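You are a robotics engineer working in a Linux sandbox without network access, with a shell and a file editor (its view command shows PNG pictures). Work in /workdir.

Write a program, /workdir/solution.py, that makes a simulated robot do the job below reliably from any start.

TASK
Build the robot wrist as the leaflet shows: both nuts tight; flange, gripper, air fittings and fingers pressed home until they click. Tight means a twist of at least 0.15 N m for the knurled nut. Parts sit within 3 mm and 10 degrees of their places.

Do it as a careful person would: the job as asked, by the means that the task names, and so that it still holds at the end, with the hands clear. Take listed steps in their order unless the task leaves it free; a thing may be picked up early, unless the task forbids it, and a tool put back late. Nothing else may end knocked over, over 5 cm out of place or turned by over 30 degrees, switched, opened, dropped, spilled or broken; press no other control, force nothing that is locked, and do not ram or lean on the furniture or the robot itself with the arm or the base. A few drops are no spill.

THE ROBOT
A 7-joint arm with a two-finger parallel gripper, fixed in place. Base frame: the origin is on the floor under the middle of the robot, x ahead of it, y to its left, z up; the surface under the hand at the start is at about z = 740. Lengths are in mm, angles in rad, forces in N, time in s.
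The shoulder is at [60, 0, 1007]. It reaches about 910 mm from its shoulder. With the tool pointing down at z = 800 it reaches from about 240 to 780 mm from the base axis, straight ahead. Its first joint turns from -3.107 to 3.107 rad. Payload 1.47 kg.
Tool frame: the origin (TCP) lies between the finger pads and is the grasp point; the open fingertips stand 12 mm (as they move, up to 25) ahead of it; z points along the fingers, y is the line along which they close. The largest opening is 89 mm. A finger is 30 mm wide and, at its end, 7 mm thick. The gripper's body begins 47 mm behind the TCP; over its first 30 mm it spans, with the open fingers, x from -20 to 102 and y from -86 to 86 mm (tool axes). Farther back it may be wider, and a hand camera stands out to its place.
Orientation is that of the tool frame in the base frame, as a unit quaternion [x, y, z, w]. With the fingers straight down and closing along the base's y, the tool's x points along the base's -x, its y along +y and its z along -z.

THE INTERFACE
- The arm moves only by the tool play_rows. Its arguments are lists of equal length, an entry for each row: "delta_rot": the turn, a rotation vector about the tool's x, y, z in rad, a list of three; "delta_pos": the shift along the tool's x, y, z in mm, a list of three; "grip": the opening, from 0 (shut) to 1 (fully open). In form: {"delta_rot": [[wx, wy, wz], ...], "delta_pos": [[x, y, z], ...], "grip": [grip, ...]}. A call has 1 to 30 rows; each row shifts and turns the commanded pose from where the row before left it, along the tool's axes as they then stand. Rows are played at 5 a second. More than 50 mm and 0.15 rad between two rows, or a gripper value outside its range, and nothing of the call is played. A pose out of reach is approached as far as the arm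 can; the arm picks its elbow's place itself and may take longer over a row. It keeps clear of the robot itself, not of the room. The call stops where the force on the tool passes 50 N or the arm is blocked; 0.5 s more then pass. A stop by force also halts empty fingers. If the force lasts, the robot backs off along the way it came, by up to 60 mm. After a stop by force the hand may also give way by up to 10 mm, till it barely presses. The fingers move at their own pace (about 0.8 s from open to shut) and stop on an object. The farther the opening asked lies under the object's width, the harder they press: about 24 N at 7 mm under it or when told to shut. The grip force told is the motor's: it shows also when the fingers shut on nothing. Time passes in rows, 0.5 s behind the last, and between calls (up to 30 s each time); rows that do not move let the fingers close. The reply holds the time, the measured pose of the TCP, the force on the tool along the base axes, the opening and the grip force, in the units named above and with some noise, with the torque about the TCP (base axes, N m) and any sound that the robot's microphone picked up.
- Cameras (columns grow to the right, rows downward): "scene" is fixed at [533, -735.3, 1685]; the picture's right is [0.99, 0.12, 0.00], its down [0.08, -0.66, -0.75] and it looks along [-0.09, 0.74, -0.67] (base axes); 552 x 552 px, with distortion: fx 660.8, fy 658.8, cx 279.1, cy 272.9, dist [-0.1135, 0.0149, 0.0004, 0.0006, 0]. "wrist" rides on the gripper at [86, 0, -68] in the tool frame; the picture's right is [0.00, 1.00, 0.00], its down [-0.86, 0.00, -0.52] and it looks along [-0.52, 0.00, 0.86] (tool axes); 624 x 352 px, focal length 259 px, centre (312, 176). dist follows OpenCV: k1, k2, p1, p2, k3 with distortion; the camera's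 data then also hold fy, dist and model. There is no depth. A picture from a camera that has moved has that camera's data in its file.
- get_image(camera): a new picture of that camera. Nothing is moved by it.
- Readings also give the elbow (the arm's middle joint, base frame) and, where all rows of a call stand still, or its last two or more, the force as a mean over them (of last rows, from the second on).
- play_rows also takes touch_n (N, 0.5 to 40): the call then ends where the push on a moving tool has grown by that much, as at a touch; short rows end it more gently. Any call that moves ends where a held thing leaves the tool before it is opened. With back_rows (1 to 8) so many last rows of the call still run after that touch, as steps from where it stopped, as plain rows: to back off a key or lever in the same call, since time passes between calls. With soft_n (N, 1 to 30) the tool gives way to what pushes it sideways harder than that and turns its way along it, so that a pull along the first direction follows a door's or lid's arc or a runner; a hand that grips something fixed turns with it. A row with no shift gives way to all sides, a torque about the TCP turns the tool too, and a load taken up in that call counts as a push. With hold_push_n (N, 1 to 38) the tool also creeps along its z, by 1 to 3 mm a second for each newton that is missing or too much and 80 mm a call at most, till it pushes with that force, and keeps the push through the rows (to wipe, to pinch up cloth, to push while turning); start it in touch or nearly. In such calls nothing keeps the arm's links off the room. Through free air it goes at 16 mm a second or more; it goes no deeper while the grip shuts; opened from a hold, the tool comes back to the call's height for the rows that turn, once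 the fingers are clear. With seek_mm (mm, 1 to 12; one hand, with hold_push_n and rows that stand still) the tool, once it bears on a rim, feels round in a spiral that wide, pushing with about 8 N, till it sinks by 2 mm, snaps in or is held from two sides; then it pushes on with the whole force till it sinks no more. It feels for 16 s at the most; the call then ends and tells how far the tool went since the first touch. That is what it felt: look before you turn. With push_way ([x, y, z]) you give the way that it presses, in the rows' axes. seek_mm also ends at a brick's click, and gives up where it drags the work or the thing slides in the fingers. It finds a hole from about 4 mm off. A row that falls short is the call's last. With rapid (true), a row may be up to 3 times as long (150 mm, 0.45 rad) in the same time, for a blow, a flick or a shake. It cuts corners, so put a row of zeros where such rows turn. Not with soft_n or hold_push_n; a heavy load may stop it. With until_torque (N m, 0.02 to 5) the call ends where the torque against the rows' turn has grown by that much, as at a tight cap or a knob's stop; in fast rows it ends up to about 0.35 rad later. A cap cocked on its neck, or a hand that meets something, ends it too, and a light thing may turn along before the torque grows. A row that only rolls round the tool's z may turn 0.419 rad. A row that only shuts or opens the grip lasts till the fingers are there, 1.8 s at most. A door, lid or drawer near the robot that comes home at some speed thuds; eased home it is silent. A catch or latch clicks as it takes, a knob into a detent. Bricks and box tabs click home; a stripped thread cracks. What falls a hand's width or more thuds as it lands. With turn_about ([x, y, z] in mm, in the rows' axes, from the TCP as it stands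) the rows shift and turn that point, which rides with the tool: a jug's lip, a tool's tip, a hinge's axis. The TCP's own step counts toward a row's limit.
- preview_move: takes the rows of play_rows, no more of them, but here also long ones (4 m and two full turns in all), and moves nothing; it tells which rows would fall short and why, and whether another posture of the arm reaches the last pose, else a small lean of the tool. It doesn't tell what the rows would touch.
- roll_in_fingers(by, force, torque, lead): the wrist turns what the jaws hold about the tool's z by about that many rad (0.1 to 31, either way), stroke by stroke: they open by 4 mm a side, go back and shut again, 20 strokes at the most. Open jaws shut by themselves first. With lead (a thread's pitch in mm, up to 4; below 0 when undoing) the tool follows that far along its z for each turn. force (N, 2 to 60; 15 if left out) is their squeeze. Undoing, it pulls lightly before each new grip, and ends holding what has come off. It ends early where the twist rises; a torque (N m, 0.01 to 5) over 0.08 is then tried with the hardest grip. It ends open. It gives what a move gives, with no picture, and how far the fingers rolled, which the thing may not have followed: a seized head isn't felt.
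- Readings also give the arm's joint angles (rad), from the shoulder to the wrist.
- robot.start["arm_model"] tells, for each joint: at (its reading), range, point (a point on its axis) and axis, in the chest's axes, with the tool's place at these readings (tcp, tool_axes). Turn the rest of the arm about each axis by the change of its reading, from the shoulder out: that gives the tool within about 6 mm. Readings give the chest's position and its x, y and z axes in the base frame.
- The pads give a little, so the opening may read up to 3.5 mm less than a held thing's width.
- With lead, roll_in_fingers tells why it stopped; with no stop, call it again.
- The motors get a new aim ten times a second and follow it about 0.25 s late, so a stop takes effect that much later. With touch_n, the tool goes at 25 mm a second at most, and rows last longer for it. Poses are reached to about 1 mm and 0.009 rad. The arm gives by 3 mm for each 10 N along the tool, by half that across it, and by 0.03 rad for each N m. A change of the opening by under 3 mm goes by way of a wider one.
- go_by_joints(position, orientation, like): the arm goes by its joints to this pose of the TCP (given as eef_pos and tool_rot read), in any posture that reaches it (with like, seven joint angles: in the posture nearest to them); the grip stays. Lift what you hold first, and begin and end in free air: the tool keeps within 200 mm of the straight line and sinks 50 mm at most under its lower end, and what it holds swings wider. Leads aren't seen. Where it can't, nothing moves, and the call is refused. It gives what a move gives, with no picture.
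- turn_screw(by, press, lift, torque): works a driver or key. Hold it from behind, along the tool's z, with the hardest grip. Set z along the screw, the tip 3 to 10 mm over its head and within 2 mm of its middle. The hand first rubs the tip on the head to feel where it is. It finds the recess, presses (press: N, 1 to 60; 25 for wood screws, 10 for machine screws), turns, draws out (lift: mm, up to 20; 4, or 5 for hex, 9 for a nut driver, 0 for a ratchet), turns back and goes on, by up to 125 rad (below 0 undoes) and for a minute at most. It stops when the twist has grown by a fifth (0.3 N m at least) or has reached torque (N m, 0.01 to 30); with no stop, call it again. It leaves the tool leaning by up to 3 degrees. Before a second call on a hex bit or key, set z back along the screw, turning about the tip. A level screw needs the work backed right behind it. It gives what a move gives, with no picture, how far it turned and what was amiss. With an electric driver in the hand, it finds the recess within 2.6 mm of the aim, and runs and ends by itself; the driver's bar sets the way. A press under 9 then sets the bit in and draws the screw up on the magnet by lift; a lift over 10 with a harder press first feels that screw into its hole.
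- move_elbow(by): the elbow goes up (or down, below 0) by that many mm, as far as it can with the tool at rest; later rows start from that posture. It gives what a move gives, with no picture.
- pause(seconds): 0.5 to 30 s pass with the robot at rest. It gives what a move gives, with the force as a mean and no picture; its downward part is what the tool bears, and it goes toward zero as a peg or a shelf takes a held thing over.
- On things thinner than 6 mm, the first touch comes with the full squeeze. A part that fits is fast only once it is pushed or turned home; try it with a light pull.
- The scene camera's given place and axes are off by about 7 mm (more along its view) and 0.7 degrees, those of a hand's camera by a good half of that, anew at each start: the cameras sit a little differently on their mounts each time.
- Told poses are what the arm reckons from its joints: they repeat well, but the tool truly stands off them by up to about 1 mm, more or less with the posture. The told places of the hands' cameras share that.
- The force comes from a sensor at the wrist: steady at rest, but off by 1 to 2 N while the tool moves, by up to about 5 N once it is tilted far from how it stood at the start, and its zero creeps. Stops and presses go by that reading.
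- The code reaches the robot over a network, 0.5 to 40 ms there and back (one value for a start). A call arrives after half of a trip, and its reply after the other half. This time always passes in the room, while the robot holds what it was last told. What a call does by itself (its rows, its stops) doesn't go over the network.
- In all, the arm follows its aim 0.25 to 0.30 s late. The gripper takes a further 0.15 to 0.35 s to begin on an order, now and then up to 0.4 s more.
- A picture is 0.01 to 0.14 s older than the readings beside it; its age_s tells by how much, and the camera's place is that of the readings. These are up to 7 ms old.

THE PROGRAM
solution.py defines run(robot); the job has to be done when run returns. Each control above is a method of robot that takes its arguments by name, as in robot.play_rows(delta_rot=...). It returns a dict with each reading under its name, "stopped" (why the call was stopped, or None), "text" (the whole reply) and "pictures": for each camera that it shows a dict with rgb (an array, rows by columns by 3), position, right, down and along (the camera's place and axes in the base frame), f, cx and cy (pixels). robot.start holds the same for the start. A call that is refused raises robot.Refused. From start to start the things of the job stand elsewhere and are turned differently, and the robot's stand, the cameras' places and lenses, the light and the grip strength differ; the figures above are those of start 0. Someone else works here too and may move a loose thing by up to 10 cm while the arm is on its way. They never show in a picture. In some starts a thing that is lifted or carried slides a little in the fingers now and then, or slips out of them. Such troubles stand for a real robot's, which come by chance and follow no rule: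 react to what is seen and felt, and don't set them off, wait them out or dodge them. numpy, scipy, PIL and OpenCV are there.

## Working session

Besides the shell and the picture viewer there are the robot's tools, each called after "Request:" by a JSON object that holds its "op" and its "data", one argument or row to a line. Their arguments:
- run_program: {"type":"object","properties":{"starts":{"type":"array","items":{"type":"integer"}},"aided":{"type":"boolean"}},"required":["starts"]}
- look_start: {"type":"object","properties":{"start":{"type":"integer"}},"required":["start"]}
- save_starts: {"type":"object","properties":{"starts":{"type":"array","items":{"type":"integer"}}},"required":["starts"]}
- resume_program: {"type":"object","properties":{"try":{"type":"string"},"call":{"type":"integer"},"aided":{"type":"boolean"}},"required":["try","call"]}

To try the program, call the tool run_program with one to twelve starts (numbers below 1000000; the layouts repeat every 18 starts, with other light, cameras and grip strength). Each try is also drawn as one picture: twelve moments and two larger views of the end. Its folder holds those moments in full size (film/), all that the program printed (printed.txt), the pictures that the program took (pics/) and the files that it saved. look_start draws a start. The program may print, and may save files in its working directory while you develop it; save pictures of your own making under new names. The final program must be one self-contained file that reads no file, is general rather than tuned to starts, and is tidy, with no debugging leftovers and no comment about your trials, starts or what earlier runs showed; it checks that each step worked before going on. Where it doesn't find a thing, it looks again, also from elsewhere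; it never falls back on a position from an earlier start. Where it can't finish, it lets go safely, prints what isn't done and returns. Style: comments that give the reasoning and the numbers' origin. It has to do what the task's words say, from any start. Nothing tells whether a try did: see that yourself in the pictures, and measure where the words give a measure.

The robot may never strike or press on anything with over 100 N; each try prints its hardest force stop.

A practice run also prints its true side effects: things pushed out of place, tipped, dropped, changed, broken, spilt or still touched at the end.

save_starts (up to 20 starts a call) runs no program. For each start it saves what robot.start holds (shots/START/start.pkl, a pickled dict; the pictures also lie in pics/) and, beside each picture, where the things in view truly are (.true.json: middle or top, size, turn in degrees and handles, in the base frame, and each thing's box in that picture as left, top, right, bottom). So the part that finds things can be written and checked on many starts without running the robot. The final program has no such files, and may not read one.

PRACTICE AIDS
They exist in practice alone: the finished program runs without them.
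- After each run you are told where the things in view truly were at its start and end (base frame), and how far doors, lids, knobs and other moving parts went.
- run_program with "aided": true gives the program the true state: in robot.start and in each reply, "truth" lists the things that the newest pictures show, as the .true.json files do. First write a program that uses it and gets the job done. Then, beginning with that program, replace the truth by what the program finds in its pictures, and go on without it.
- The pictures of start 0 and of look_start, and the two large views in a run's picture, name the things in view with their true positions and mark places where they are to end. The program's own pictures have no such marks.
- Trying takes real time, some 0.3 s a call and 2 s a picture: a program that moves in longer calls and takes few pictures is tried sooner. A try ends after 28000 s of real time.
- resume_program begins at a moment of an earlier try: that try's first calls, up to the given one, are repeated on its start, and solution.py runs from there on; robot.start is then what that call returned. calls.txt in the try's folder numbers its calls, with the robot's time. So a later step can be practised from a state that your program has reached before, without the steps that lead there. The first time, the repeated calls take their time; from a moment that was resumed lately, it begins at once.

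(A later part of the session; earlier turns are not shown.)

```bash
cd /workdir && cat src/50_survey.py
```

```text
# ------------------------------------------------------------------- surveying the table

BORDER = 30   # the scene camera's errors move the table's outline by up to this much
# The way in which a colour differs from the table's, in the plane of log(R/G), log(B/G).
HUES = {"grey": 45, "red": -3, "orange": -36, "yellow": -68, "blue": 115, "green": -150}


@dataclass
class Table:
    front: np.ndarray  # the middle of its front edge: x leads across it, y along it
    depth: float
    length: float


def find_table(picture):
    """The rectangle round the green in the scene camera's picture."""
    r, g, b = cv2.split(np.log(cv2.GaussianBlur(np.float32(picture["rgb"]), (0, 0), 1) + 12))
    green = (g - (r + b) / 2 > 0.06) & (g > np.maximum(r, b)) & (g > 4)
    green = cv2.morphologyEx(green.astype(np.uint8), cv2.MORPH_OPEN, np.ones((7, 7)))
    if green.mean() < 0.03:
        raise Trouble("the table is not in sight")
    _, labels, stats, _ = cv2.connectedComponentsWithStats(green)
    areas = stats[1:, cv2.CC_STAT_AREA]
    pixels = np.argwhere(np.isin(labels, 1 + np.flatnonzero(areas > 0.1 * areas.max())))[:, ::-1]
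    lens = np.array([[picture["f"], 0, picture["cx"]],
                     [0, picture.get("fy", picture["f"]), picture["cy"]], [0, 0, 1]])
    xy = cv2.undistortPoints(cv2.convexHull(np.float32(pixels)), lens,
                             np.array(picture.get("dist", [0] * 5), float))[:, 0]
    rays = np.c_[xy, np.ones(len(xy))] @ [picture["right"], picture["down"], picture["along"]]
    eye = np.array(picture["position"])
    points = eye + rays * (TABLE - eye[2]) / rays[:, 2:]
    middle, sides, angle = cv2.minAreaRect(np.float32(points[:, :2]))
    T = pose(*middle, TABLE, angle * DEG + (np.pi / 2 if sides[0] > sides[1] else 0))
    if apply(inv(T), SHOULDER)[0] > 0:
        T = T @ pose(yaw=np.pi)
    return Table(T @ pose(-min(sides) / 2), min(sides), max(sides))


def near(image, mask, blur=15):
    """The image's mean over the mask's pixels round each pixel."""
    blurred = [cv2.GaussianBlur(np.float32(i), (0, 0), blur) for i in (image * mask, mask)]
    return (blurred[0] + 0.02 * np.median(image[mask])) / (blurred[1] + 0.02)


def off_table(view):
    """How each pixel's two hue values and brightness differ from the bare table's near it.

    The table is a pale but very even green. The second result marks where it is
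    overexposed to white, like bare metal. None if there is too little table.
    """
    rgb = cv2.GaussianBlur(view.rgb.astype(np.float32), (0, 0), 0.7)
    r, g, b = cv2.split(np.log(rgb + 12))
    greenness, clipped, least = g - (r + b) / 2, rgb[..., 1] > 251, rgb.min(2)
    greenish = (greenness > 0.06) & (g > 4.3) & ~clipped
    if greenish.mean() < 0.003:
        return None
    # The table's green clips first; what it would have been follows from red and blue.
    pale = clipped & (rgb[..., 1] > np.maximum(rgb[..., 0], rgb[..., 2]) + 2)
    g = np.where(pale, np.maximum(g, (r + b) / 2 + np.median(greenness[greenish])), g)
    tones = cv2.merge([np.float32(tone) for tone in (r - g, b - g, (r + g + b) / 3)])
    tones -= np.median(tones[greenish], 0)
    bare = (np.abs(tones) < [0.05, 0.05, 0.35]).all(2)
    glare = (least > 243) & (near(least, bare | (least > 243), 35) > 241)
    return cv2.merge([tone - near(tone, mask)
                      for tone, mask in zip(cv2.split(tones), (bare, bare, bare | glare))]), glare


def off_tops(view, tones, solids):
    """The tones, taken against each top's own on the broad tops of the solids.

    The second result marks what else the solids hide, with 3 mm of their shade.
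    """
    labels = np.zeros(tones.shape[:2], int)
    for k, solid in enumerate(sorted(solids, key=lambda solid: solid[:, 2].max()), 1):
        scale = view.focal / np.linalg.norm(solid.mean(0) - view.camera[:3, 3])
        labels[view.paint([solid], int(1 + 3 * scale)) > 0] = -1
        if broad_top(solid) is not None:
            labels[cv2.erode(view.paint([broad_top(solid)]), np.ones((5, 5))) > 0] = k
    labels[view.cover() > 0] = -1
    tones = tones.copy()
    for k in np.unique(labels[labels > 0]):
        x, y, width, height = cv2.boundingRect(np.uint8(labels == k))
        top, face = labels[y:y + height, x:x + width] == k, tones[y:y + height, x:x + width]
        usual = np.median(face[top], 0)
        # Metal mirrors the room, so its brightness is followed from place to place.
        for limit in (0.6, 0.3, 0.15):
            even = top & (np.abs(face - usual) < [0.1, 0.1, limit]).all(2)
            if even.any():
                usual = cv2.merge([near(tone, even) for tone in cv2.split(face)])
        grain = np.median(np.abs(face - usual)[top], 0)  # greatest on black
        face[top] = (face - usual)[top] / np.maximum(1, grain / 0.012)
    return tones, labels < 0


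def crop(image, corner, size):
    """A square cut from the image, filled up with zeros beyond its border."""
    return cv2.warpAffine(image, np.c_[np.eye(2), -corner], (size, size), flags=cv2.INTER_NEAREST)


@dataclass
class Layer:
    """One picture laid onto the table's surface."""
    eye: np.ndarray
    tones: np.ndarray   # against the bare table's
    filled: np.ndarray  # 0 for bare table, 1 for a thing
    open: np.ndarray    # 1 where the picture tells something that is not yet explained
    glare: np.ndarray = None

    def evidence(self, colour):
        """For each cell: 1 for that colour, 0 for another or none, -1 for bare table."""
        a, b, light = cv2.split(self.tones)
        size, dark = np.hypot(a, b), np.clip((-0.45 - light) / 0.4, 0, 1)
        if colour in ("any", "black"):
            match = dark * (size < 0.25) if colour == "black" else 1.0
        else:
            off = np.abs(wrap(np.arctan2(b, a) - HUES[colour] * DEG)) / DEG
            match = ((size < 0.25) * (1 - 0.5 * dark) if colour == "grey"
                     else np.clip((28 - off) / 16, 0, 1) * (size > 0.1))
        return np.float32((self.filled * match - (1 - self.filled)) * self.open)


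class Chart:
    """Pictures from several places, laid onto the table's surface.

    In each layer a thing shows as the shadow that it would cast from the camera. It
    stands where these shadows overlap, and their lengths tell its height. The broad tops
    of known solids count as bare, like the table, and can take its place.
    """

    def __init__(self, views, table, grain=2.0, known=()):
        self.grain = grain  # mm to a cell
        self.level = table.front[2, 3]
        self.axes = table.front @ pose(-BORDER, -table.length / 2 - BORDER)
        self.size = tuple(int((side + 2 * BORDER) / self.grain) for side in (table.depth, table.length))
        floor = self.place(np.dstack(np.meshgrid(*map(np.arange, self.size))))
        self.layers = []
        for view in views:
            tones, glare = off_table(view) or (None, None)
            if tones is None:
                continue
            odd, hidden = off_tops(view, tones, known)
            pixels = np.clip(view.project(floor), -10, 1000)
            tones, odd = (sample(image, pixels, cv2.INTER_LINEAR) for image in (tones, odd))
            seen, glare = (sample(np.uint8(mask), pixels, cv2.INTER_NEAREST) > 0 for mask in (~hidden, glare))
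            # Bare metal differs from the table by 0.15 in hue. Where it mirrors the table
            # it is only darker, by some 0.25; soft shade reaches 0.1.
            hue, shade = np.hypot(odd[..., 0], odd[..., 1]), np.abs(odd[..., 2]) - 0.07
            filled = np.minimum(1, np.hypot(hue / 0.09, np.maximum(0, shade) / 0.18))
            self.layers.append(Layer(view.camera[:3, 3], tones, filled, np.uint8(seen & ~glare), seen & glare))
        if not self.layers:
            raise Trouble("the table is not in sight")

    def trim(self):
        """Takes out what lies beyond the table's edge."""
        inner = np.zeros(self.size[::-1])  # where glare can only be the table's
        inset = int(2.5 * BORDER / self.grain)
        inner[inset:-inset, inset:-inset] = 1
        votes = sum(layer.glare * inner + layer.open * np.sign(0.4 - layer.filled) for layer in self.layers)
        bare = cv2.morphologyEx(np.uint8(votes > 0), cv2.MORPH_OPEN, np.ones((9, 9)))
        if not bare.any():
            raise Trouble("the table is not in sight")
        top = cv2.fillConvexPoly(0 * bare, cv2.convexHull(cv2.findNonZero(bare)), 1)
        top = cv2.erode(top, np.ones((7, 7)))
        self.top = top  # dev
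        for layer in self.layers:
            layer.open &= top
        return self

    def cell(self, points):
        return apply(inv(self.axes), points)[..., :2] / self.grain

    def place(self, cells):
        return self.axes[:3, 3] + np.asarray(cells, float) * self.grain @ self.axes[:3, :2].T

    def lifted(self, layer, image, height):
        """An image of the layer as it would be had it been laid onto a plane so high."""
        scale = 1 - height / (layer.eye[2] - self.level)
        lift = np.c_[scale * np.eye(2), (1 - scale) * self.cell(layer.eye)]
        return cv2.warpAffine(np.float32(image), lift, self.size)

    def taken(self, height=7.0):
        """Cells at that height that all pictures show filled by something not yet explained."""
        total, count, least = 0, 0, 1
        for layer in self.layers:
            filled = self.lifted(layer, layer.filled, height)
            seen = self.lifted(layer, layer.open, height) > 0.5
            total, count = total + filled * seen, count + seen
            least = np.minimum(least, filled + 1 - seen)
        return np.uint8((total > 0.5 * count) & (least > 0.2))

    def shadow(self, layer, solids, corner, size):
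        eye, mask = layer.eye, np.zeros(size[::-1], np.uint8)
        for solid in solids:
            cast = eye + (solid - eye) * (self.level - eye[2]) / np.minimum(solid[:, 2:] - eye[2], -30)
            hull = cv2.convexHull(np.float32(self.cell(cast) - corner))
            cv2.fillConvexPoly(mask, np.int32(np.round(hull * 16)), 1, shift=4)
        return mask

    def account_for(self, solids, margin):
        """Takes what the solids hide out of the chart, and their shade within the margin."""
        solids = [np.vstack([solid, solid * [1, 1, 0] + [0, 0, self.level]]) for solid in solids]
        ring = cv2.getStructuringElement(cv2.MORPH_ELLIPSE, (2 * int(margin / self.grain) + 1,) * 2)
        for layer in self.layers:
            layer.open &= 1 - cv2.dilate(self.shadow(layer, solids, 0, self.size), ring)

    def find_flat(self, colour, height, outline, yaws, around=None):
        """Where a large level face of that colour lies, with bare table around it if given.

        Gives the pose on the table, and the share of the face that the pictures bear out.
        """
        total = sum(self.lifted(layer, layer.evidence(colour), height) for layer in self.layers)
        count = sum(self.lifted(layer, layer.open, height) for layer in self.layers)
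        evidence = total / np.maximum(count, 1)
        half = int(np.linalg.norm(outline if around is None else around, axis=1).max() / self.grain) + 1
        best = (-np.inf, None)
        for yaw in yaws:
            template = np.zeros((2 * half + 1,) * 2, np.float32)
            for polygon, value in ((around, -1), (outline, 1)):
                if polygon is not None:
                    corners = polygon @ pose(yaw=yaw)[:2, :2].T / self.grain + half
                    cv2.fillConvexPoly(template, np.int32(np.round(corners * 16)), value, shift=4)
            gains = cv2.filter2D(evidence, -1, template, borderType=cv2.BORDER_CONSTANT)
            _, gain, _, at = cv2.minMaxLoc(gains / np.abs(template).sum())
            if gain > best[0]:
                best = (gain, self.axes @ pose(at[0] * self.grain, at[1] * self.grain, 0, yaw))
        return best[1], best[0]

    def find_large(self, name):
        """The frame, the holder or a plate, by the top of its first solid; None if it isn't there."""
        kind = KINDS[name]
        face = np.split(kind.solids[0], 2)[1]
        T, share = self.find_flat(kind.colour, kind.rests + face[0, 2], face[:, :2],
                                  np.arange(0, 180, 3) * DEG)
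        log("   large", name, T, share)
        return Thing(name, T @ pose(z=kind.rests)) if share > 0.3 else None

    def find_leaflet(self):
        """The leaflet, by its foot: a long straight edge with bare table before it."""
        T, share = self.find_flat("any", 0, slab(40, 420, x=20), np.arange(-60, 60, 1.5) * DEG,
                                  around=slab(44, 430, x=2))
        log("   leaflet", T, share)
        return Thing("leaflet", T) if share > 0.5 else None

    def match(self, name, kind, spot, radius):
        """Where near the spot a thing of that kind explains the pictures best.

        Gives the evidence that it covers, how sure that is (0 to 1), and the thing. It is
        sure where three pictures or more show its shape filled and bare table round it.
        """
        slack, half = int(radius / self.grain) + 1, int((kind.radius + 1.3 * kind.height) / self.grain) + 2
        middle = np.round(self.cell(spot))
        corner, span = middle - half - slack, 2 * (half + slack) + 1
        layers = [Layer(layer.eye, *(crop(i, corner, span) for i in (layer.tones, layer.filled, layer.open)))
                  for layer in self.layers]
        layers = [(layer, layer.evidence(kind.colour)) for layer in layers if layer.open.any()]
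        count = int(2 * np.pi * kind.radius / (2.5 * self.grain) / kind.turns) if kind.turns else 1
        best = (-np.inf, None)
        for yaw in np.arange(count) * 2 * np.pi / count / max(kind.turns, 1):
            thing = Thing(name, pose(*self.place(middle), yaw), kind)
            solids, gains = thing.solids(), np.zeros((2 * slack + 1,) * 2, np.float32)
            for layer, evidence in layers:
                mask = self.shadow(layer, solids, middle - half, (2 * half + 1,) * 2)
                gains += cv2.matchTemplate(evidence, np.float32(mask), cv2.TM_CCORR)
            _, gain, _, at = cv2.minMaxLoc(gains)
            if gain > best[0]:
                best = (gain, Thing(name, pose(*self.place(middle + at - slack), yaw), kind))
        gain, thing = best
        area, whole, ring, clear = 0, [], 1, 0
        for layer, _ in layers:
            mask = self.shadow(layer, thing.solids(), corner, (span, span))
            seen = (mask & layer.open).sum()
            if seen:
                around = cv2.dilate(mask, np.ones((11, 11))) > cv2.dilate(mask, np.ones((5, 5)))
                area, ring = area + seen, ring + around.sum()
                clear += ((1 - layer.filled) * layer.open)[around].sum()
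                whole.append(mask.sum())
        share = gain / max(area, 2.5 * np.median(whole)) if whole else 0.0
        return gain, share * (0.4 + 0.6 * clear / ring), thing

    def find_small(self, names, before, refuted):
        """Explains what is left on the table by the named things, the thickest patch first.

        Gives the things that it found, and the best guesses at the patches left over.
        What stood there before comes first, and what a close look has refuted last.
        Only where nothing stood before, and not in the first survey, can a thing lie fallen.
        """
        trials, guesses = [], []
        for patch in range(len(names) + 20):
            depth = cv2.distanceTransform(self.taken(), cv2.DIST_L2, 5) * self.grain
            _, thickness, _, cell = cv2.minMaxLoc(depth)
            if thickness < 3:
                break
            spot, matches = self.place(cell), []
            known = [old.name for old in before or () if apart(old.pose, pose(*spot)) < 12]
            for name in sorted(set(names)):
                kind = KINDS[name]
                size = np.abs(np.vstack(kind.solids)[:, :2]).max()
                if 0.5 * thickness < size < 6 * thickness:
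                    matches += [self.match(name, stance, spot, 8 + 0.8 * size)
                                for stance in ([kind] if known or before is None else kind.stances)]
            matches = [(gain * share, share, thing) for gain, share, thing in matches if share > 0.18]
            if matches:
                most, surety, thing = max(matches, key=lambda m: m[0])
                for worth, share, t in matches:
                    doubts = sum(old.name == t.name and apart(old.pose, t.pose) < 12 for old in refuted)
                    trust = (2 if t.name in known else 1) / (1 + 1.5 * doubts)
                    trials.append((trust * share * worth / most, patch, t))
                if surety > 0.4:
                    guesses.append((patch, thing))
                self.account_for(thing.solids(), 12 if thickness > 20 else 6)
            self.account_for([prism(disc(thickness, *spot[:2]), TABLE, TABLE + 7)], 4)
        names, found = list(names), {}
        for score, patch, thing in sorted(trials, key=lambda t: -t[0]):
            if thing.name in names and patch not in found and score > 0.1:
                thing.share = score  # dev
                found[patch] = thing
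                names.remove(thing.name)
        return list(found.values()), [thing for patch, thing in guesses if patch not in found]


def find_stray(name, views, spot, reach, known):
    """How and where a part rests within reach of a spot: on the table or on a known solid.

    Gives how sure that is, and the part.
    """
    matches, side = [], 2 * reach + 70
    levels = levels_near(spot, reach, known) | {TABLE + KINDS[name].rests * (name in PLATES)}
    for level in levels:
        middle = pose(*spot[:2], level)
        chart = Chart(views, Table(middle @ pose(-side / 2), side, side), side / 200, known).trim()
        for kind in KINDS[name].stances:
            gain, share, thing = chart.match(name, kind, middle[:3, 3], reach)
            thing.ground = level
            if level in levels_near(thing.pose[:2, 3], kind.radius, known) or name in PLATES:
                matches.append((gain, share, thing))
    find_stray.matches = matches  # dev
    if KINDS[name].colour == "grey":
        share, thing = find_standing(name, views[:4], spot, reach, known)
        if share > 0.65:  # other things' edges reach about 0.45
            return share, thing
    return max(matches, key=lambda match: match[0], default=(0, 0, None))[1:]


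def find_standing(name, views, spot, reach, known):
    """The same for an upright part on a known solid, by its edges: grey hardly shows on grey."""
    kind, best = KINDS[name], (0, None)
    covers = [view.cover([solid for solid in known if broad_top(solid) is None]) for view in views]
    for level in levels_near(spot, reach, known) - {TABLE}:
        for view, cover in zip(views[:2], covers):
            T = search(view, kind, pose(*spot[:2], level), reach, [0], cover)
            T = locate(view, kind, T, 3, np.pi / 2)[0]
            x, share = fit(views, covers, kind, lambda x: T @ pose(*x), (3, 3, 1, 0.1))
            if share > best[0] and level in levels_near(T[:2, 3], kind.radius, known):
                best = (share, Thing(name, T @ pose(*x), kind, level))
    return best
```

```bash
cd /workdir && cat src/60_plan.py; cat dev_tail.py
```

```text
# ----------------------------------------------------------------- choosing grips and ways

GAPES = (16.0, 11.0, 7.0)  # how much wider than a part the fingers come down, as room allows
LET_GO = 4.0    # how much they open to leave it
SLIDE = 11.0    # a carried part may hang this much lower in the fingers than it was gripped
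BERTH = 20.0    # what hand and load keep from other things on their way


def skin(solids):
    """Points on the solids' upper edges and sides: the hand comes from above."""
    points = [np.zeros((0, 3))]
    for solid in solids:
        low, high = np.split(solid, 2)
        levels = np.arange(1, 0, -20 / max(20, np.linalg.norm(high[0] - low[0])))
        points += [along_loop(low + (high - low) * k, 5)[:, :3] for k in levels] + [low]
    return np.vstack(points)


def lids(solids, level):
    """Points all over those broad tops of the solids that stand over the level."""
    tops = [top for top in map(broad_top, solids) if top is not None and top[0, 2] > level + 2]
    return [along_loop(top + (top.mean(0) - top) * k, 6)[:, :3] for top in tops for k in np.arange(1, 7) / 10]


def hand_boxes(openings):
    """The hand at each of the openings, as boxes that are open toward the arm.

    A row is x from, x to, y from, y to (on both sides) and the box's front end. The sizes
    are the task's and those seen in pictures.
    """
    boxes = [(-20, 20, 0, 70, -47), (62, 104, 0, 24, -47), (-42, 42, 0, 45, -77),
             (20, 70, 0, 10, -80)]
    for opening in openings:
        tip, gap = tip_length(opening), opening / 2
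        boxes += [(-15, 15, gap, gap + 7.5, tip), (-15, 15, gap, gap + 10, tip - 7),
                  (-15, 15, gap, gap + 13, tip - 17), (-16, 16, gap, gap + 20, tip - 30),
                  (-20, 20, gap, 60 + 0.6 * gap, tip - 50)]
    return np.array(boxes)


def hand_points(openings):
    return np.array([(x, side * y, z) for x0, x1, y0, y1, z in hand_boxes(openings)
                     for x in np.linspace(x0, x1, 3) for y in np.linspace(y0, y1, 3)
                     for side in SIDES])


def hand_outline(openings):
    """Points on the hand and on the round housing behind it."""
    return np.vstack([hand_points(openings)] + [prism(disc(45)[::4], z, z - 45) for z in (-90, -180)])


def clearance(tool, openings, points):
    """The least distance of hand and wrist to the points; below 0 if it meets them or the table."""
    x0, x1, y0, y1, z1 = hand_boxes(openings).T
    lowest = min((x * tool[2, 0] - y1 * abs(tool[2, 1]) + z1 * tool[2, 2]).min() for x in (x0, x1))
    wrist = wrist_of(tool)[0]
    if min(tool[2, 3] + lowest, wrist[2] - WRIST_SIZE) < TABLE + 0.7:
        return -1.0
    room = np.linalg.norm(points - wrist, axis=1).min(initial=200) - WRIST_SIZE
    p = apply(inv(tool), points)
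    x, y, z = p[(np.hypot(p[:, 0], p[:, 1]) < 150) & (p[:, 2] < 60)].T[..., None]
    out = np.array([np.maximum(x0 - x, x - x1), np.maximum(y0 - abs(y), abs(y) - y1), z - z1])
    return (np.linalg.norm(np.maximum(out, 0), axis=0) + np.minimum(out.max(0), 0)).min(initial=min(room, 50))


def grip_on(thing, yaw, lean=0.0, tilt=0.0):
    """The tool's pose in a standing part's axes.

    A leaning finger dips with one corner, so the part is then taken nearer to that corner.
    """
    kind = thing.kind
    span = kind.span(pose(yaw=yaw))
    corner = np.clip(lean / (30 * DEG), -1, 1) * (0 if thing.name in PLATES else 9)
    dip = (15 - abs(corner)) * abs(np.sin(lean)) + (span / 2 + 10) * abs(np.sin(tilt))
    tips = max(kind.tips, thing.ground + 1.5 - thing.pose[2, 3]) + dip
    return pointing_down(0, 0, tips, yaw, lean, tilt) @ pose(corner, 0, -tip_length(min(span, OPEN)))


def awkwardness(tool, headroom, openings, points):
    """The cost of working in this pose and up to headroom over it; infinite if it can't be."""
    reach = min(spare_reach(shifted(tool, z=h)) for h in (0, headroom))
    if reach < 3 or max(openings) > OPEN:
        return np.inf
    if abs(roll_of(tool)) > ROLL_LIMIT or elbow_up(tool)[5] < BEND_LIMIT:
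        return np.inf
    room = clearance(tool, openings, points)
    if room < 0.5:
        return np.inf
    return 40 / (1 + min(room, 20)) + 0.3 * roll_of(tool) ** 2


def short_of_seat(kind, grip):
    """How far over its seat a part is let go, so that the fingertips miss the seat's rim."""
    tips = apply(grip, [(x, 0, tip_length(kind.span(grip))) for x in (-15, 15)])[:, 2].min()
    return max(0.0, kind.sunk + 1 - tips)


def best_landing(kind, grip, seat, points):
    """The cheapest of the tool poses that bring a held part to its seat, with its cost."""
    count, short, span = kind.turns or 24, short_of_seat(kind, grip), kind.span(grip)
    tools = [seat @ pose(yaw=2 * np.pi * k / count) @ grip for k in range(count)]
    costs = [awkwardness(shifted(tool, z=short), kind.lead + SLIDE, (span, span + LET_GO), points)
             for tool in tools]
    return min(costs), tools[int(np.argmin(costs))]


def best_grip(thing, seat, points):
    """The grip that leaves most room where the thing stands and at its seat; None if none does.

    The hand leans only as far as the arm's reach makes it. Without a seat the part is just
    to be fetched: the pads need not meet its flats, and in a tight spot they may take it
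    with their edge, or higher up.
    """
    kind, plate = thing.kind, thing.name in PLATES
    yaws = np.arange(24) * np.pi / 12 + bearing_of(thing.pose) - yaw_of(thing.pose)
    if kind.length:
        yaws = np.r_[np.arange(4) * np.pi / 2, [] if seat is not None or plate or kind.fall else yaws]
    shifts = [(0, 0)] if seat is not None else [(x, z) for z in (0, 5, 10) for x in (0, 10, -10)]
    best = (np.inf, None)
    for size in np.arange(0, 57 if seat is None else 37, 4) * DEG:
        # A thin plate stays level between tilted pads, so for it the hand may also tilt.
        slants = {(s * size, 0) for s in SIDES} | {(0, s * size / 2) for s in SIDES if plate}
        for slant, (aside, up) in itertools.product(slants, shifts):
            # A plain upright grip on the middle of the usual flats is the surest.
            plain = size / DEG + 5 * (size > 0) + 40 * (slant[1] != 0) + abs(aside) + 4 * up
            at_seat = 0 if seat is None else None
            for yaw in yaws if plain < best[0] and not (aside and size) else ():
                grip = shifted(grip_on(thing, yaw, *slant), z=up) @ pose(aside)
                span = kind.span(grip)
                cost = plain + 8 * (abs(span - kind.width) > 2)
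                cost += awkwardness(thing.pose @ grip, 15, (span, span + GAPES[-1]), points)
                if cost < best[0]:
                    if seat is not None and (kind.turns or at_seat is None):
                        at_seat = best_landing(kind, grip, seat, points)[0]
                    best = min(best, (cost + at_seat, grip), key=lambda pair: pair[0])
    return best[1]


def righting_grip(kind):
    """The tool's pose in a lying part's axes from which a quarter turn stands it up.

    The hand comes from the part's top end, leaning by 60 degrees: any more and the wrist
    meets the table, any less and the camera does after the turn.
    """
    corner = pointing_down(apply(kind.stance, [0, 0, kind.fall.pinch])[0], 0, kind.tips + 1, np.pi, 60 * DEG)
    return corner @ pose(15, 0, -tip_length(kind.width))


def righting_cost(kind, T, points):
    """The cost of raising a part that lies in that pose. Its top end must point to the robot."""
    tool = shifted(T @ righting_grip(kind), z=3)
    return awkwardness(tool, 30, [kind.width + GAPES[0]], points) if abs(roll_of(tool)) < 28 * DEG else np.inf


def low_route(start, end, outline, points, table):
    """Poses from over the start to over the end, for the outline given in the tool's axes.

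    The route bows round the things on the table where that saves climbing over them: a
    part that slips then falls a short way, onto bare table, and can be picked up again.
    """
    def cells(p):
        return tuple(np.moveaxis(np.clip(np.int32(p[..., :2] / 4 + 300), 0, 599), -1, 0))

    relief = np.full((600, 600), TABLE, np.float32)
    np.maximum.at(relief, cells(points), points[:, 2])
    relief = cv2.dilate(relief, cv2.getStructuringElement(cv2.MORPH_ELLIPSE, (int(BERTH / 2) + 1,) * 2))
    first, last = (course_of(at_height(T, TABLE + 80)) for T in (start, end))
    way = last - first
    count = int(max(apart(start, end) / 18, np.abs(way[3:]).max() / 0.09)) + 2
    aside = np.r_[-way[1], way[0], 0, 0, 0, 0]
    ball = np.vstack([prism(disc(WRIST_SIZE * np.sin(a))[::4], *[-WRIST_SIZE * np.cos(a)] * 2)[:8]
                      for a in (0.3, 0.9, 1.5)])
    best = (np.inf, None)
    for bow in (0, 0.1, -0.1, 0.2, -0.2, 0.3, -0.3, 0.45, -0.45):
        tools = [on_course(*first + t * way + bow * np.sin(np.pi * t) * aside)
                 for t in np.linspace(0, 1, count)]
        places = np.array([T[:3, 3] for T in tools])
        if bow and apply(inv(table.front), places[count // 4:-count // 4])[:, 0].min() < 40:
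            continue  # too near the table's edge
        swept = np.array([np.vstack([apply(T, outline), wrist_of(T)[0] + ball]) - [0, 0, T[2, 3]]
                          for T in tools])
        heights = (relief[cells(swept)] + BERTH - swept[..., 2]).max(1)
        heights = np.maximum(heights, min(start[2, 3], end[2, 3]))
        heights[[0, -1]] = np.maximum(heights[[0, -1]], [start[2, 3], end[2, 3]])
        # It climbs no more steeply than 3 in 2, and each 25 mm of height doubles a step's cost.
        steps = np.r_[0, np.maximum(np.linalg.norm(np.diff(places, axis=0), axis=1), 8)]
        along = np.cumsum(steps)
        heights = (heights - 1.5 * np.abs(along - along[:, None])).max(1)
        cost = steps @ (1 + (heights + swept[..., 2].min(1) - TABLE - BERTH) / 25)
        if cost < best[0]:
            best = (cost, [within_reach(at_height(T, z)) for T, z in zip(tools, heights)])
    return best[1]


def free_places(table):
    """Places on the table within easy reach, with x pointing away from the robot."""
    ahead = bearing_of(table.front @ pose(table.depth / 2))
    places = [pose(*SHOULDER[:2], TABLE, ahead + a * DEG) @ pose(r)
              for a in range(-75, 76, 3) for r in range(440, 651, 30)]
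    inside = apply(inv(table.front), [T[:3, 3] for T in places])
    return [T for T, (x, y, _) in zip(places, inside) if x > 60 and abs(y) < table.length / 2 - 80]



# ===== development tail =====
import pickle as _pk, os as _os, time as _time, traceback as _tb, copy as _copy
np.set_printoptions(precision=2,suppress=True,linewidth=200)
def _fmt(a):
    if isinstance(a,np.ndarray) and a.shape==(4,4):
        return '<%.2f %.2f %.2f | %.1f %.1f %.1f>'%(*a[:3,3],*(rotvec_of(a)/DEG))
    if isinstance(a,(float,np.floating)): return '%.2f'%a
    return str(a)
_LOG=['log.txt']
def log(*a): print(*[_fmt(x) for x in a],file=open(_LOG[0],'a'))
_STD={'stopped','text','t','eef_pos','tool_rot','force','ft_torque','opening','grasp_force','joint angles','elbow','chest position','chest axes','truth','pictures',"joints allow a turn about the tool's z of",'mean force'}
def extra(r): return {k:(v[:70] if isinstance(v,str) else v) for k,v in r.items() if k not in _STD or (k=='stopped' and v) if not k.startswith('stopped in')}
_shown=[]
def show(view,kind,T):
    uv=view.project(apply(T,view.edges(kind,T)[:,:3])); c=(uv.min(0)+uv.max(0))/2; r=np.ptp(uv,axis=0).max()/2+14; s=80/r
    im=cv2.warpAffine(view.rgb[:,:,::-1],np.array([[s,0,80-s*c[0]],[0,s,80-s*c[1]]]),(160,160),flags=cv2.INTER_CUBIC)
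    im=(255*(im/255.)**.7).astype(np.uint8)
    for q in ((uv-c)*s+80)[::2]: cv2.circle(im,(int(q[0]*16),int(q[1]*16)),10,(255,0,255),-1,cv2.LINE_AA,4)
    cv2.putText(im,str(_R[0].n if _R else ''),(2,12),0,.4,(0,255,255))
    _shown.append(im); ims=_shown+[im*0]*(-len(_shown)%12)
    cv2.imwrite('shown.png',np.vstack([np.hstack(ims[i:i+12]) for i in range(0,len(ims),12)]))
def log_stock(job,chart,name=None):
    im=np.dstack([60*chart.top+150*chart.taken()]*3).astype(np.uint8); im[(chart.top>0)&~np.any([l.open for l in chart.layers],0)]=(80,0,0)
    for f in job.loose+job.strays+[job.frame,job.holder,job.rest,job.leaflet]:
        if not f: continue
        for s in f.solids()[:2]: cv2.polylines(im,[cv2.convexHull(chart.cell(s).round().astype(np.int32))],1,(255,0,255) if f in job.strays else (0,0,255))
        cv2.putText(im,'%s%.0f'%(f.name.split()[0][:2]+f.name.split()[-1][0],getattr(f,'share',0)*100),tuple(chart.cell(f.pose[:3,3]).astype(int)+[4,-4]),0,.33,(0,255,0))
    job.chart_im=im
    if _R: cv2.imwrite('chart%d.png'%job.sweeps,im)
    miss=[s[0] for s in STEPS[len(job.built):]]
    for t in job.loose: miss.remove(t.name)
    job.miss=miss
    log('STOCK missing',miss,'strays',[t.name for t in job.strays],'moved',[(t.name,KINDS[t.name].stances.index(t.kind),t.pose[:2,3].round()) for t in job.loose if t.moved],'least %.2f'%min([getattr(t,'share',1) for t in job.loose]+[1]),'cpu %.0f'%_time.process_time())
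def draw_thing(view,thing,size=160):
    P=[view.project(s) for s in thing.solids()]; uv=np.vstack(P); c=(uv.min(0)+uv.max(0))/2; r=np.ptp(uv,axis=0).max()/2+14; s=size/2/r
    im=cv2.warpAffine(view.rgb[:,:,::-1],np.array([[s,0,size/2-s*c[0]],[0,s,size/2-s*c[1]]]),(size,size),flags=cv2.INTER_CUBIC)
    im=(255*(im/255.)**.7).astype(np.uint8)
    for p in P: cv2.polylines(im,[np.int32(cv2.convexHull(np.float32((p-c)*s+size/2))*16)],1,(255,0,255),1,cv2.LINE_AA,4)
    return im
def log_examined(job,found,views,spot,known,what):
    M=sorted(find_stray.matches,key=lambda m:-m[0])[:4]
    log('   '+what,found and found.name,found and found.pose,'off',found and apart(found.pose,spot),['s%d z%.0f %.0f/%.2f'%(KINDS[m[2].name].stances.index(m[2].kind),m[2].ground-TABLE,*m[:2]) for m in M],'cpu %.0f'%_time.process_time())
    if not found: return
    tr=[t for t in getattr(job.arm.robot,'truths',{}).get(found.name,[]) if np.hypot(*(np.array(t['centre'][:2])-spot[:2,3]))<(170 if what=='searched' else 40)]
    for t in tr: log('      true',t['name'],apply(inv(found.pose),t['centre']),'z',t['centre'][2]-TABLE,'yaw',t['yaw'],'tilt',t['tilt'])
    if not _R: return
    _pk.dump(dict(views=[{k:v for k,v in vars(w).items() if k!='tones'} for w in views],name=found.name,spot=spot,others=known,truth=tr,what=what),open('exam%04d.pkl'%_R[0].n,'wb'))
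    for v in views[:3]:
        im=draw_thing(v,found); cv2.putText(im,what[0].upper()+'%d'%_R[0].n,(2,12),0,.4,(0,255,255)); _shown.append(im)
    ims=_shown+[im*0]*(-len(_shown)%12)
    cv2.imwrite('shown.png',np.vstack([np.hstack(ims[i:i+12]) for i in range(0,len(ims),12)]))
_R=[]; SKIP_NUTS=False
class _Robot:
    def __init__(s,robot,n=0): s.r=robot; s.n=n; s.Refused=robot.Refused; s.start=robot.start; s.last_truth=[]; s.truths={}; _R[:]=[s]
    def __getattr__(s,name):
        def f(**k):
            s.n+=1; d=getattr(s.r,name)(**k)
            if 'truth' in d:
                s.last_truth=d['truth']
                if name=='get_image': s.truths.update({t['name']:[u for u in d['truth'] if u['name']==t['name']] for t in d['truth']})
            if d.get('heard'): log('      [heard %d]'%s.n,d['heard'])
            if d.get('stopped') and 'touch_n' not in k and 'hold_push_n' not in k and name!='roll_in_fingers': log('      [stopped %d]'%s.n,d['stopped'])
            return d
        return f
def _save(job,k):
    ids={}
    def enc(b):
        if isinstance(b,Thing): return ('T',id(b),b.name,b.pose,KINDS[b.name].stances.index(b.kind),b.ground,b.moved)
        if isinstance(b,list) and b and isinstance(b[0],Thing): return ('L',[enc(t) for t in b])
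        return ('B',vars(b)) if isinstance(b,Table) else ('V',b)
    d={a:enc(b) for a,b in vars(job).items() if a not in('arm','views','chart_im')}
    _pk.dump(dict(n=job.arm.robot.n,k=k,job=d,arm={a:b for a,b in vars(job.arm).items() if a not in('robot','reply')},reply={a:b for a,b in job.arm.reply.items() if a!='pictures'}),open('state%02d.pkl'%k,'wb'))
def _load(robot,path):
    s=_pk.load(open(path,'rb')); r=_Robot(robot,s['n']); r.start=s['reply']; job=Job(r); ids={}
    def dec(e):
        if e[0]=='T' and len(e)==2: return Thing(*e[1])
        if e[0]=='T': return ids.setdefault(e[1],Thing(e[2],e[3],KINDS[e[2]].stances[e[4] or 0],*e[5:7]))
        return [dec(x) if x[0]=='T' else Thing(*x) for x in e[1]] if e[0]=='L' else Table(**e[1]) if e[0]=='B' else e[1]
    for a,e in s['job'].items(): setattr(job,a,dec(e))
    vars(job.arm).update(s['arm']); job.surveyed=job.frame is not None
    return job,s['k']
def _truth(job,name):
    out=[]
    for t in job.arm.robot.last_truth:
        p=apply(inv(job.frame.pose),t['centre'])
        if t['name']==name and np.hypot(*p[:2])<80: out.append(p.round(1).tolist()+[round(wrap(t['yaw']-yaw_of(job.frame.pose)/DEG,360)),t['tilt']])
    return out
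def run(robot):
    job,k0=_load(robot,RESUME) if RESUME else (Job(_Robot(robot)),0)
    try:
        if LAST<0: job.survey(); _save(job,0); return
        for k in range(k0,min(len(STEPS),LAST+1)):
            _save(job,k); log('STEP',k,STEPS[k][0],'call',job.arm.robot.n,'t',job.arm.reply['t'])
            job.step(*STEPS[k])
            if job.arm.robot.last_truth: log('   truth',_truth(job,STEPS[k][0]))
        _save(job,k+1); log('END latched',job.arm.latched,'t',job.arm.reply['t'])
        if LAST>=len(STEPS): job.withdraw()
    except Exception:
        log('FAILED',_tb.format_exc())
```

```bash
cd /workdir && sed -n 1,380p src/70_job.py
```

```text
# ----------------------------------------------------------------------------- the job

CAMERA = np.array([86.0, 0.0, -68.0])  # in the tool's axes, from the task
ATTEMPTS = 8
TOUCH = 4.0     # N; the force reading is off by up to 2 N while the tool moves
SEATED = 1.6    # mm over its seat; a part that is stuck at the mouth stands 5 or more over it
SURE, FAINT = 0.25, 0.14  # shares of a fallen part's outline; at a slant it gives about 0.2
TIGHT = 0.19    # N m: the task's 0.15 and a margin; the pads slip on a nut at about 0.24


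class Job:
    def __init__(self, robot):
        self.arm = Arm(robot)
        self.mount = np.zeros(6)
        self.table = self.frame = self.holder = self.rest = self.leaflet = None
        self.views, self.sweeps = [], 0   # the last survey's pictures; surveys begun
        self.surveyed = False             # whether the table has been charted at all
        self.charted = False              # whether what is known of it can still be trusted
        self.on_holder = dict(ON_HOLDER)
        self.loose, self.strays = [], []  # parts still to be fitted; what else is in the way
        self.refuted = []                 # what a close look did not find
        self.righted = set()              # names of the parts that had to be stood up again
        self.mishap = None                # the tool's pose when a part last slipped from it
        self.bumps = []                   # points at which the fingers may have met something
        self.built = []                   # fitted parts, posed in the frame's axes
        self.offered = False              # whether the next one may be at its seat already
        self.twist = 0.0                  # how far the play of its keys has let the flange turn
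        self.held = self.grip = None      # the part in the hand, and the tool in its axes

    # -- what is where

    def look(self):
        picture = self.arm.robot.get_image(camera="wrist")["pictures"]["wrist"]
        return View(picture, self.arm, self.mount)

    def stack(self):
        return [Thing(part.name, self.frame.pose @ part.pose) for part in self.built]

    def others(self, but=None):
        things = [self.frame, self.holder, self.rest, self.leaflet] + self.stack()
        return [thing for thing in things + self.loose + self.strays if thing is not but]

    def obstacles(self, but=None):
        tops = lids(solids_of([self.frame, self.holder]), but.pose[2, 3] if but else TABLE)
        return np.vstack([skin(solids_of(self.others(but)))] + tops + self.bumps)

    def in_hand(self):
        return self.held and Thing(self.held.name, self.arm.tool @ inv(self.grip), self.held.kind)

    # -- getting about

    def aloft(self, tool, margin=18):
        """The pose raised till hand and load pass so far over the wrist as it stands."""
        top = max([TABLE + ROD_TOP] + [solid[:, 2].max() for solid in solids_of(self.stack())])
        points = [(-15, 0, 25), (15, 0, 25), (104, 0, -47)]
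        if self.held:
            points += list(apply(inv(self.grip), np.vstack(self.held.kind.solids)))
        return within_reach(shifted(tool, z=max(0, top + margin - apply(tool, points)[:, 2].min())))

    def cruising(self, tool):
        """A pose near that one from which the arm may swing: high, nearly upright and drawn in.

        A swing can sink by 50 mm, and the hand needs 110 mm to roll before the leaflet.
        """
        lean = np.clip(lean_of(tool), -20 * DEG, 20 * DEG)
        tool = self.aloft(pointing_down(*tool[:3, 3], yaw_of(tool), lean), 65)
        points = skin(solids_of([self.leaflet]))
        high = points[points[:, 2] > tool[2, 3] - 110]
        limit = np.hypot(*(high[:, :2] - SHOULDER[:2]).T).min(initial=2000) - 110
        excess, b = max(0, np.hypot(*(tool[:2, 3] - SHOULDER[:2])) - limit), bearing_of(tool)
        return shifted(tool, -excess * np.cos(b), -excess * np.sin(b))

    def rise(self):
        aim, up = self.arm.aim, self.aloft(self.arm.aim)
        self.arm.move(within_reach(shifted(aim, z=min(50, up[2, 3] - aim[2, 3]))), up, self.cruising(up))

    def travel(self, tool):
        """Up, over and down to the pose."""
        over = self.aloft(tool)
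        self.rise()
        self.arm.swing(self.cruising(over))
        self.arm.move(over, within_reach(shifted(tool, z=min(40, over[2, 3] - tool[2, 3]))), tool)

    def glide(self, tool):
        """Low over the table to the pose, at the 0.1 m/s or so at which a dropped part stays near."""
        arm, outline = self.arm, hand_outline([self.arm.opening, self.arm.grip])
        if self.held:
            outline = np.vstack([outline, apply(inv(self.grip), skin(self.held.kind.solids))])
        route = low_route(arm.aim, tool, outline, self.obstacles(), self.table)
        lifted = at_height(arm.aim, min(route[0][2, 3], arm.aim[2, 3] + 30))
        log("      route", len(route), np.array([T[2, 3] - TABLE for T in route]).round().astype(int)[::3])
        arm.move(within_reach(lifted), *route, tool, halts=0)

    def freed(self, tool):
        """The pose, raised till the open hand has room there."""
        points = self.obstacles()
        while clearance(within_reach(tool), [OPEN], points) < 12 and tool[2, 3] < 1050:
            tool = shifted(tool, z=10)
        return within_reach(tool)

    def vantage(self, thing, like):
        """A pose, turned like the given one, with the camera almost straight over a thing."""
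        lean = lean_of(like)
        points = np.vstack(thing.solids())
        tool = like.copy()
        tool[2, 3] = points[:, 2].max() + 38 + 15 * abs(np.sin(lean))
        eye = apply(tool, CAMERA)
        # Straight down is at the picture's upper edge, so the camera stands a little beyond.
        out = pose(yaw=yaw_of(like))[:2, 0]
        beyond = 14 + np.ptp(points[:, :2] @ out) / 2 - (eye[2] - points[:, 2].max()) * np.sin(lean)
        tool[:2, 3] += points[:, :2].mean(0) + out * beyond - eye[:2]
        return self.freed(tool)

    def look_round(self, spot, height):
        """Pictures of a spot from four sides, with the open hand so high over it."""
        self.arm.grip, views = OPEN, []
        for roll in np.radians([135, 45, -45, -135]) * np.copysign(1, roll_of(self.arm.aim)):
            tool = pointing_down(*spot[:2, 3], TABLE + height, bearing_of(spot) - roll)
            self.travel(self.freed(tool))
            views.append(self.look())
        return views

    # -- the survey

    def sweep(self):
        """Pictures along the table, by turns of its front and of its back, anew each time.

        From 330 mm up the camera sees 450 mm across the table and 800 along it.
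        """
        arm, front = self.arm, self.table.front
        self.rise()
        arm.grip = 0
        places = np.linspace(-1, 1, 11) * (self.table.length / 2 - 180) + (0, 40, -40)[self.sweeps % 3]
        if apply(inv(front), arm.aim[:3, 3])[1] > 0:
            places = places[::-1]
        self.sweeps += 1
        views = []
        for k, y in enumerate(places, self.sweeps):
            x, lean = ((270, 42), (180, 31))[k % 2]
            tool = pointing_down(0, 0, 0, yaw_of(front), lean * DEG)
            tool[:3, 3] = apply(front, [x, y, 330]) - apply(tool, CAMERA)
            tool = self.aloft(tool)
            arm.swing(tool if views else self.cruising(tool))
            arm.move(tool)
            views.append(self.look())
        return views

    def calibrate(self, views):
        chart = Chart(views, self.table).trim()
        self.find_leaflet(chart)
        frame = chart.find_large("frame")
        if not frame:
            raise Trouble("the wrist frame is not in sight")
        mount, share = calibrate(self.look_round(frame.pose, ROD_TOP + 45), views, frame.pose)
        log("mount", mount[:3], mount[3:] / DEG, share)
        if share < 0.55:
            raise Trouble("the pictures of the wrist frame don't agree")
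        self.mount = mount

    def find_leaflet(self, chart):
        self.leaflet = chart.find_leaflet() or self.leaflet
        if self.leaflet:
            chart.account_for(self.leaflet.solids(), 16)
        elif self.sweeps < 3:
            raise Trouble("the leaflet, which the hand must miss, is not in sight")

    def find_base(self, chart, name, load):
        """The frame or the holder, with the load on it taken out of the chart."""
        thing = chart.find_large(name)
        if thing:
            thing.pose, share = settle(self.views, thing.kind, thing.pose, load)
            log("   settled", thing.pose, share)
        if not thing or share < 0.4:
            raise Trouble(f"the {name} is not in sight")
        chart.account_for(thing.solids() + [apply(thing.pose, s) for s in solids_of(load)], 12)
        return thing

    def find_plates(self, chart, names):
        """The plates lie side by side on a rest, 81 mm apart, unless one has been moved."""
        plates = [plate for plate in map(chart.find_large, names) if plate]
        if len(plates) == 2 and abs(apart(plates[0].pose, plates[1].pose) - 81) < 8:
            a, b = (plate.pose[:2, 3] for plate in plates)
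            self.rest = Thing("plate rest", pose(*(a + b) / 2, TABLE, np.arctan2(*(a - b)[::-1]) + np.pi / 2))
        for plate in plates:
            plate.moved = any(old.name == plate.name for old in self.refuted)
            if self.rest and apart(plate.pose, self.rest.pose) > 70:
                plate.pose[2, 3] = TABLE
        chart.account_for(solids_of(plates + [self.rest]), 12)
        return plates

    def survey(self):
        """Finds everything on the table anew."""
        if not self.table:
            self.table = find_table(self.arm.robot.get_image(camera="scene")["pictures"]["scene"])
        self.views = self.sweep()
        if not self.mount.any():
            self.calibrate(self.views)
        self.take_stock()
        missing = [step[0] for step in STEPS[len(self.built) + self.offered:]]
        for name in sorted(set(missing)):
            if missing.count(name) > sum(thing.name == name for thing in self.loose):
                self.search_for(name)

    def search_for(self, name):
        """Looks closely for a part that the survey has missed: round where it fell, if it
        did, and then on and beside the large things."""
        spots = [thing.pose for thing in (self.frame, self.holder, self.rest) if thing]
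        if self.mishap is not None:
            spots = [self.mishap] + sorted(spots, key=lambda T: apart(T, self.mishap))
        doubted = [thing for thing in self.refuted if thing.name == name and thing.moved]
        things = [thing for thing in self.others() if thing not in self.strays] + doubted
        known = solids_of(things) + holes_of(things)
        best = (FAINT, None)
        for spot in spots:
            views = self.look_round(spot, ROD_TOP + 45)
            views += sorted(self.views, key=lambda view: apart(view.camera, spot))[:5]
            share, thing = find_stray(name, views, spot[:3, 3], 120, known)
            log_examined(self, thing, views, spot, known, "searched")
            best = max(best, (share, thing), key=lambda pair: pair[0])
            if share > SURE:
                break
        thing = best[1]
        if thing:
            thing.moved = True
            self.strays = [stray for stray in self.strays if apart(stray.pose, thing.pose) > 30]
            self.loose.append(thing)

    def take_stock(self):
        chart = Chart(self.views, self.table).trim()
        self.find_leaflet(chart)
        self.frame = self.find_base(chart, "frame", self.built)
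        waiting = [Thing(*item) for item in self.on_holder.items()]
        self.holder = self.find_base(chart, "holder", waiting)
        names = [step[0] for step in STEPS[len(self.built):] if step[0] not in self.on_holder]
        plates = self.find_plates(chart, [name for name in PLATES if name in names])
        before = [thing for thing in self.loose if not (thing.moved or thing.kind.fall or thing in self.refuted)]
        small, self.strays = chart.find_small([name for name in names if name not in PLATES],
                                              before if self.surveyed else None, self.refuted)
        for new in small if self.surveyed else ():
            new.moved = not any(old.name == new.name and apart(old.pose, new.pose) < 8 for old in before)
        self.loose = plates + small + [Thing(t.name, self.holder.pose @ t.pose) for t in waiting]
        self.surveyed = self.charted = True
        log_stock(self, chart)

    # -- picking

    def choose_grip(self, thing, seat=None):
        """The tool's pose on the thing, and whether it suits the seat; None if there is no room."""
        points = self.obstacles(but=thing)
        for goal in (seat, None):
            grip = best_grip(thing, goal, points)
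            if grip is not None:
                return thing.pose @ grip, goal is seat
        return thing.pose @ grip_on(thing, bearing_of(thing.pose) - yaw_of(thing.pose)), None

    def look_at(self, thing, like, sides=()):
        """A picture from over the thing, and one from each place so far ahead and aside."""
        self.arm.grip = OPEN
        tool = self.vantage(thing, like)
        self.travel(tool)
        views = [self.look()]
        for ahead, aside in sides:
            self.glide(self.freed(shifted(tool, *pose(yaw=yaw_of(tool))[:2, :2] @ [ahead, aside])))
            views.append(self.look())
        # The survey places things to 2 or 3 mm, which is too rough in a tight spot.
        for other in self.loose:
            if other is not thing and not other.moved and apart(other.pose, thing.pose) < 70:
                found, share = locate(views[0], other.kind, other.pose, 5, 12 * DEG)
                if share > 0.7:
                    other.pose = found
        return views

    def refute(self, thing, why):
        """A part isn't where it was taken to be. Once may mean that the holder has been moved."""
        if any(old.name == thing.name for old in self.refuted):
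            self.on_holder.pop(thing.name, None)
        self.refuted.append(thing)
        raise Trouble(why)

    def inspect(self, thing, like, first):
        """Finds a standing part's exact pose in a close picture."""
        kind, motor, shaft = thing.kind, thing.name == "stepper motor", thing.name == "output shaft"
        # The survey tells how the long things lie; a key's turn shows only from near.
        known = thing.name in PLATES or thing.name in self.on_holder or not first
        sides = [(10, 40), (10, -40)] if motor and not known else [(0, 20)] if shaft else []
        views = self.look_at(thing, like, sides)
        found, share = locate(views[0], kind, thing.pose, 9, 8 * DEG if known else np.pi / (4 if motor else 2))
        log("   seen", inv(thing.pose) @ found, share)
        if share < 0.5:
            self.refute(thing, "it doesn't stand where it stood")
        thing.pose = (face_flats if shaft else face_plug)(views, found) if sides else found
        show(views[0], kind, thing.pose)

    def examine(self, thing):
        """Finds out, from its outline seen from three sides, how a part has come to rest.

        True if it is free on the table. On or against something it may rest at any slant.
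        """
        views = self.look_at(thing, self.choose_grip(thing)[0], [(65, 60), (65, -60)])
        known = solids_of(self.others(but=thing)) + holes_of(self.others(but=thing))
        share, found = find_stray(thing.name, views, thing.pose[:3, 3], 25, known)
        log_examined(self, found, views, thing.pose, known, "examined")
        if share < (SURE if thing.ground == TABLE else FAINT):
            self.refute(thing, "it is not where it was")
        if thing.name == "driver board" and found.kind.lies:
            # Its outline is the same end for end. From the back it is taken to lie as it was laid.
            wrong = upside_down(views, found.pose @ found.kind.stance)
            if wrong or wrong is None and found.pose[:2, 0] @ thing.pose[:2, 0] < 0:
                found.pose = found.pose @ pose(yaw=np.pi)
        thing.pose, thing.kind, thing.ground, thing.moved = found.pose, found.kind, found.ground, False
        gap = KDTree(self.obstacles(but=thing)).query(skin(thing.solids()))[0].min()
        return thing.ground == TABLE and gap > 4

    def pick(self, thing, seat, turn_known=False):
        """Looks closely at a standing part and grips it. True if that grip suits the seat."""
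        # Looked at with the hand turned as for the grip, the camera's errors are the same
        # here and at the seat, and cancel.
        kind, tool = thing.kind, self.choose_grip(thing, seat)[0]
        for first in (not turn_known, False):
            self.inspect(thing, tool, first)
            like, (tool, suits) = tool, self.choose_grip(thing, seat)
            if np.linalg.norm(rotvec_of(inv(like) @ tool)) < 35 * DEG:
                break
        if suits is None:
            raise Trouble("there is no room to grip it")
        self.take(thing, tool, None if suits else min(kind.width, kind.length or OPEN))
        if suits and kind.length:  # the pads have squared it
            self.grip = pose(yaw=-wrap(yaw_of(self.grip), np.pi / 2)) @ self.grip
        return suits

    def fetch(self, thing, seat, turn_known=False):
        """Grips a part for its seat, after setting it down nearer if it takes that."""
        if not self.pick(thing, seat, turn_known):
            self.stow()
            if not self.pick(thing, seat):
                raise Trouble("no grip on it suits its seat")

    def come_down(self, tool, thing, span):
        """Brings the open fingers down around a part that is so wide."""
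        arm, points = self.arm, self.obstacles(but=thing)
        arm.grip = min(OPEN, span + next((gape for gape in GAPES if clearance(
            shifted(tool, z=3), [span + gape], points) > 4.5), GAPES[-1]))
        log("   grip: lean", lean_of(tool) / DEG, tilt_of(tool) / DEG, "roll", roll_of(tool) / DEG, "gape", arm.grip - span, "room", clearance(tool, (span, arm.grip), points))
        tips = apply(tool, hand_points([arm.grip]))[:, 2].min()
        self.glide(within_reach(shifted(tool, z=np.vstack(thing.solids())[:, 2].max() + 8 - tips)))
        if arm.feel(TOUCH, (tool, 3)) and arm.missed(tool) > 1.5:
            self.bumps.append(apply(arm.tool, [(0, side * (arm.grip / 2 + 8), 25) for side in SIDES]))
            raise Trouble("the fingers met something on their way down")

    def take(self, thing, tool, least=None, most=None, slack=2):
        """Grips a thing. Its size between the pads is known, or in that range. They centre it."""
        arm, span = self.arm, thing.kind.span(inv(thing.pose) @ tool)
        least, most = least or span, most or span
        self.come_down(tool, thing, most)
        if thing.kind.lies:
            # A lying part is low, so the fingers feel for the ground and stay just over it.
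            arm.feel(TOUCH, (shifted(tool, z=-4), 0.7))
            log("   ground", arm.tool[:3, 3] - tool[:3, 3], arm.force)
            arm.move(at_height(tool, arm.tool[2, 3] + 1))
        arm.fingers(0)
        log("   gripped", arm.opening, arm.reply["grasp_force"], arm.force, inv(tool) @ arm.tool)
        # The pads give by up to 3.5 mm.
        if not max(0.6, least - 3.5) < arm.opening < most + slack:
            self.refute(thing, f"the fingers shut to {arm.opening} mm")
        part = inv(arm.tool) @ thing.pose
        part[1, 3] -= apply(part, [0, 0, thing.kind.height / 2])[1]
        self.held, self.grip, self.mishap = thing, inv(part), None
        self.loose = [other for other in self.loose if other is not thing]
        self.on_holder.pop(thing.name, None)

    def holding(self):
        """Shut on nothing, the fingers read 0."""
        return self.held is not None and self.arm.opening > 0.6

    def release(self, by=LET_GO):
        self.held = None
        self.arm.fingers(self.arm.opening + by)

    # -- setting down, and righting what has fallen
```

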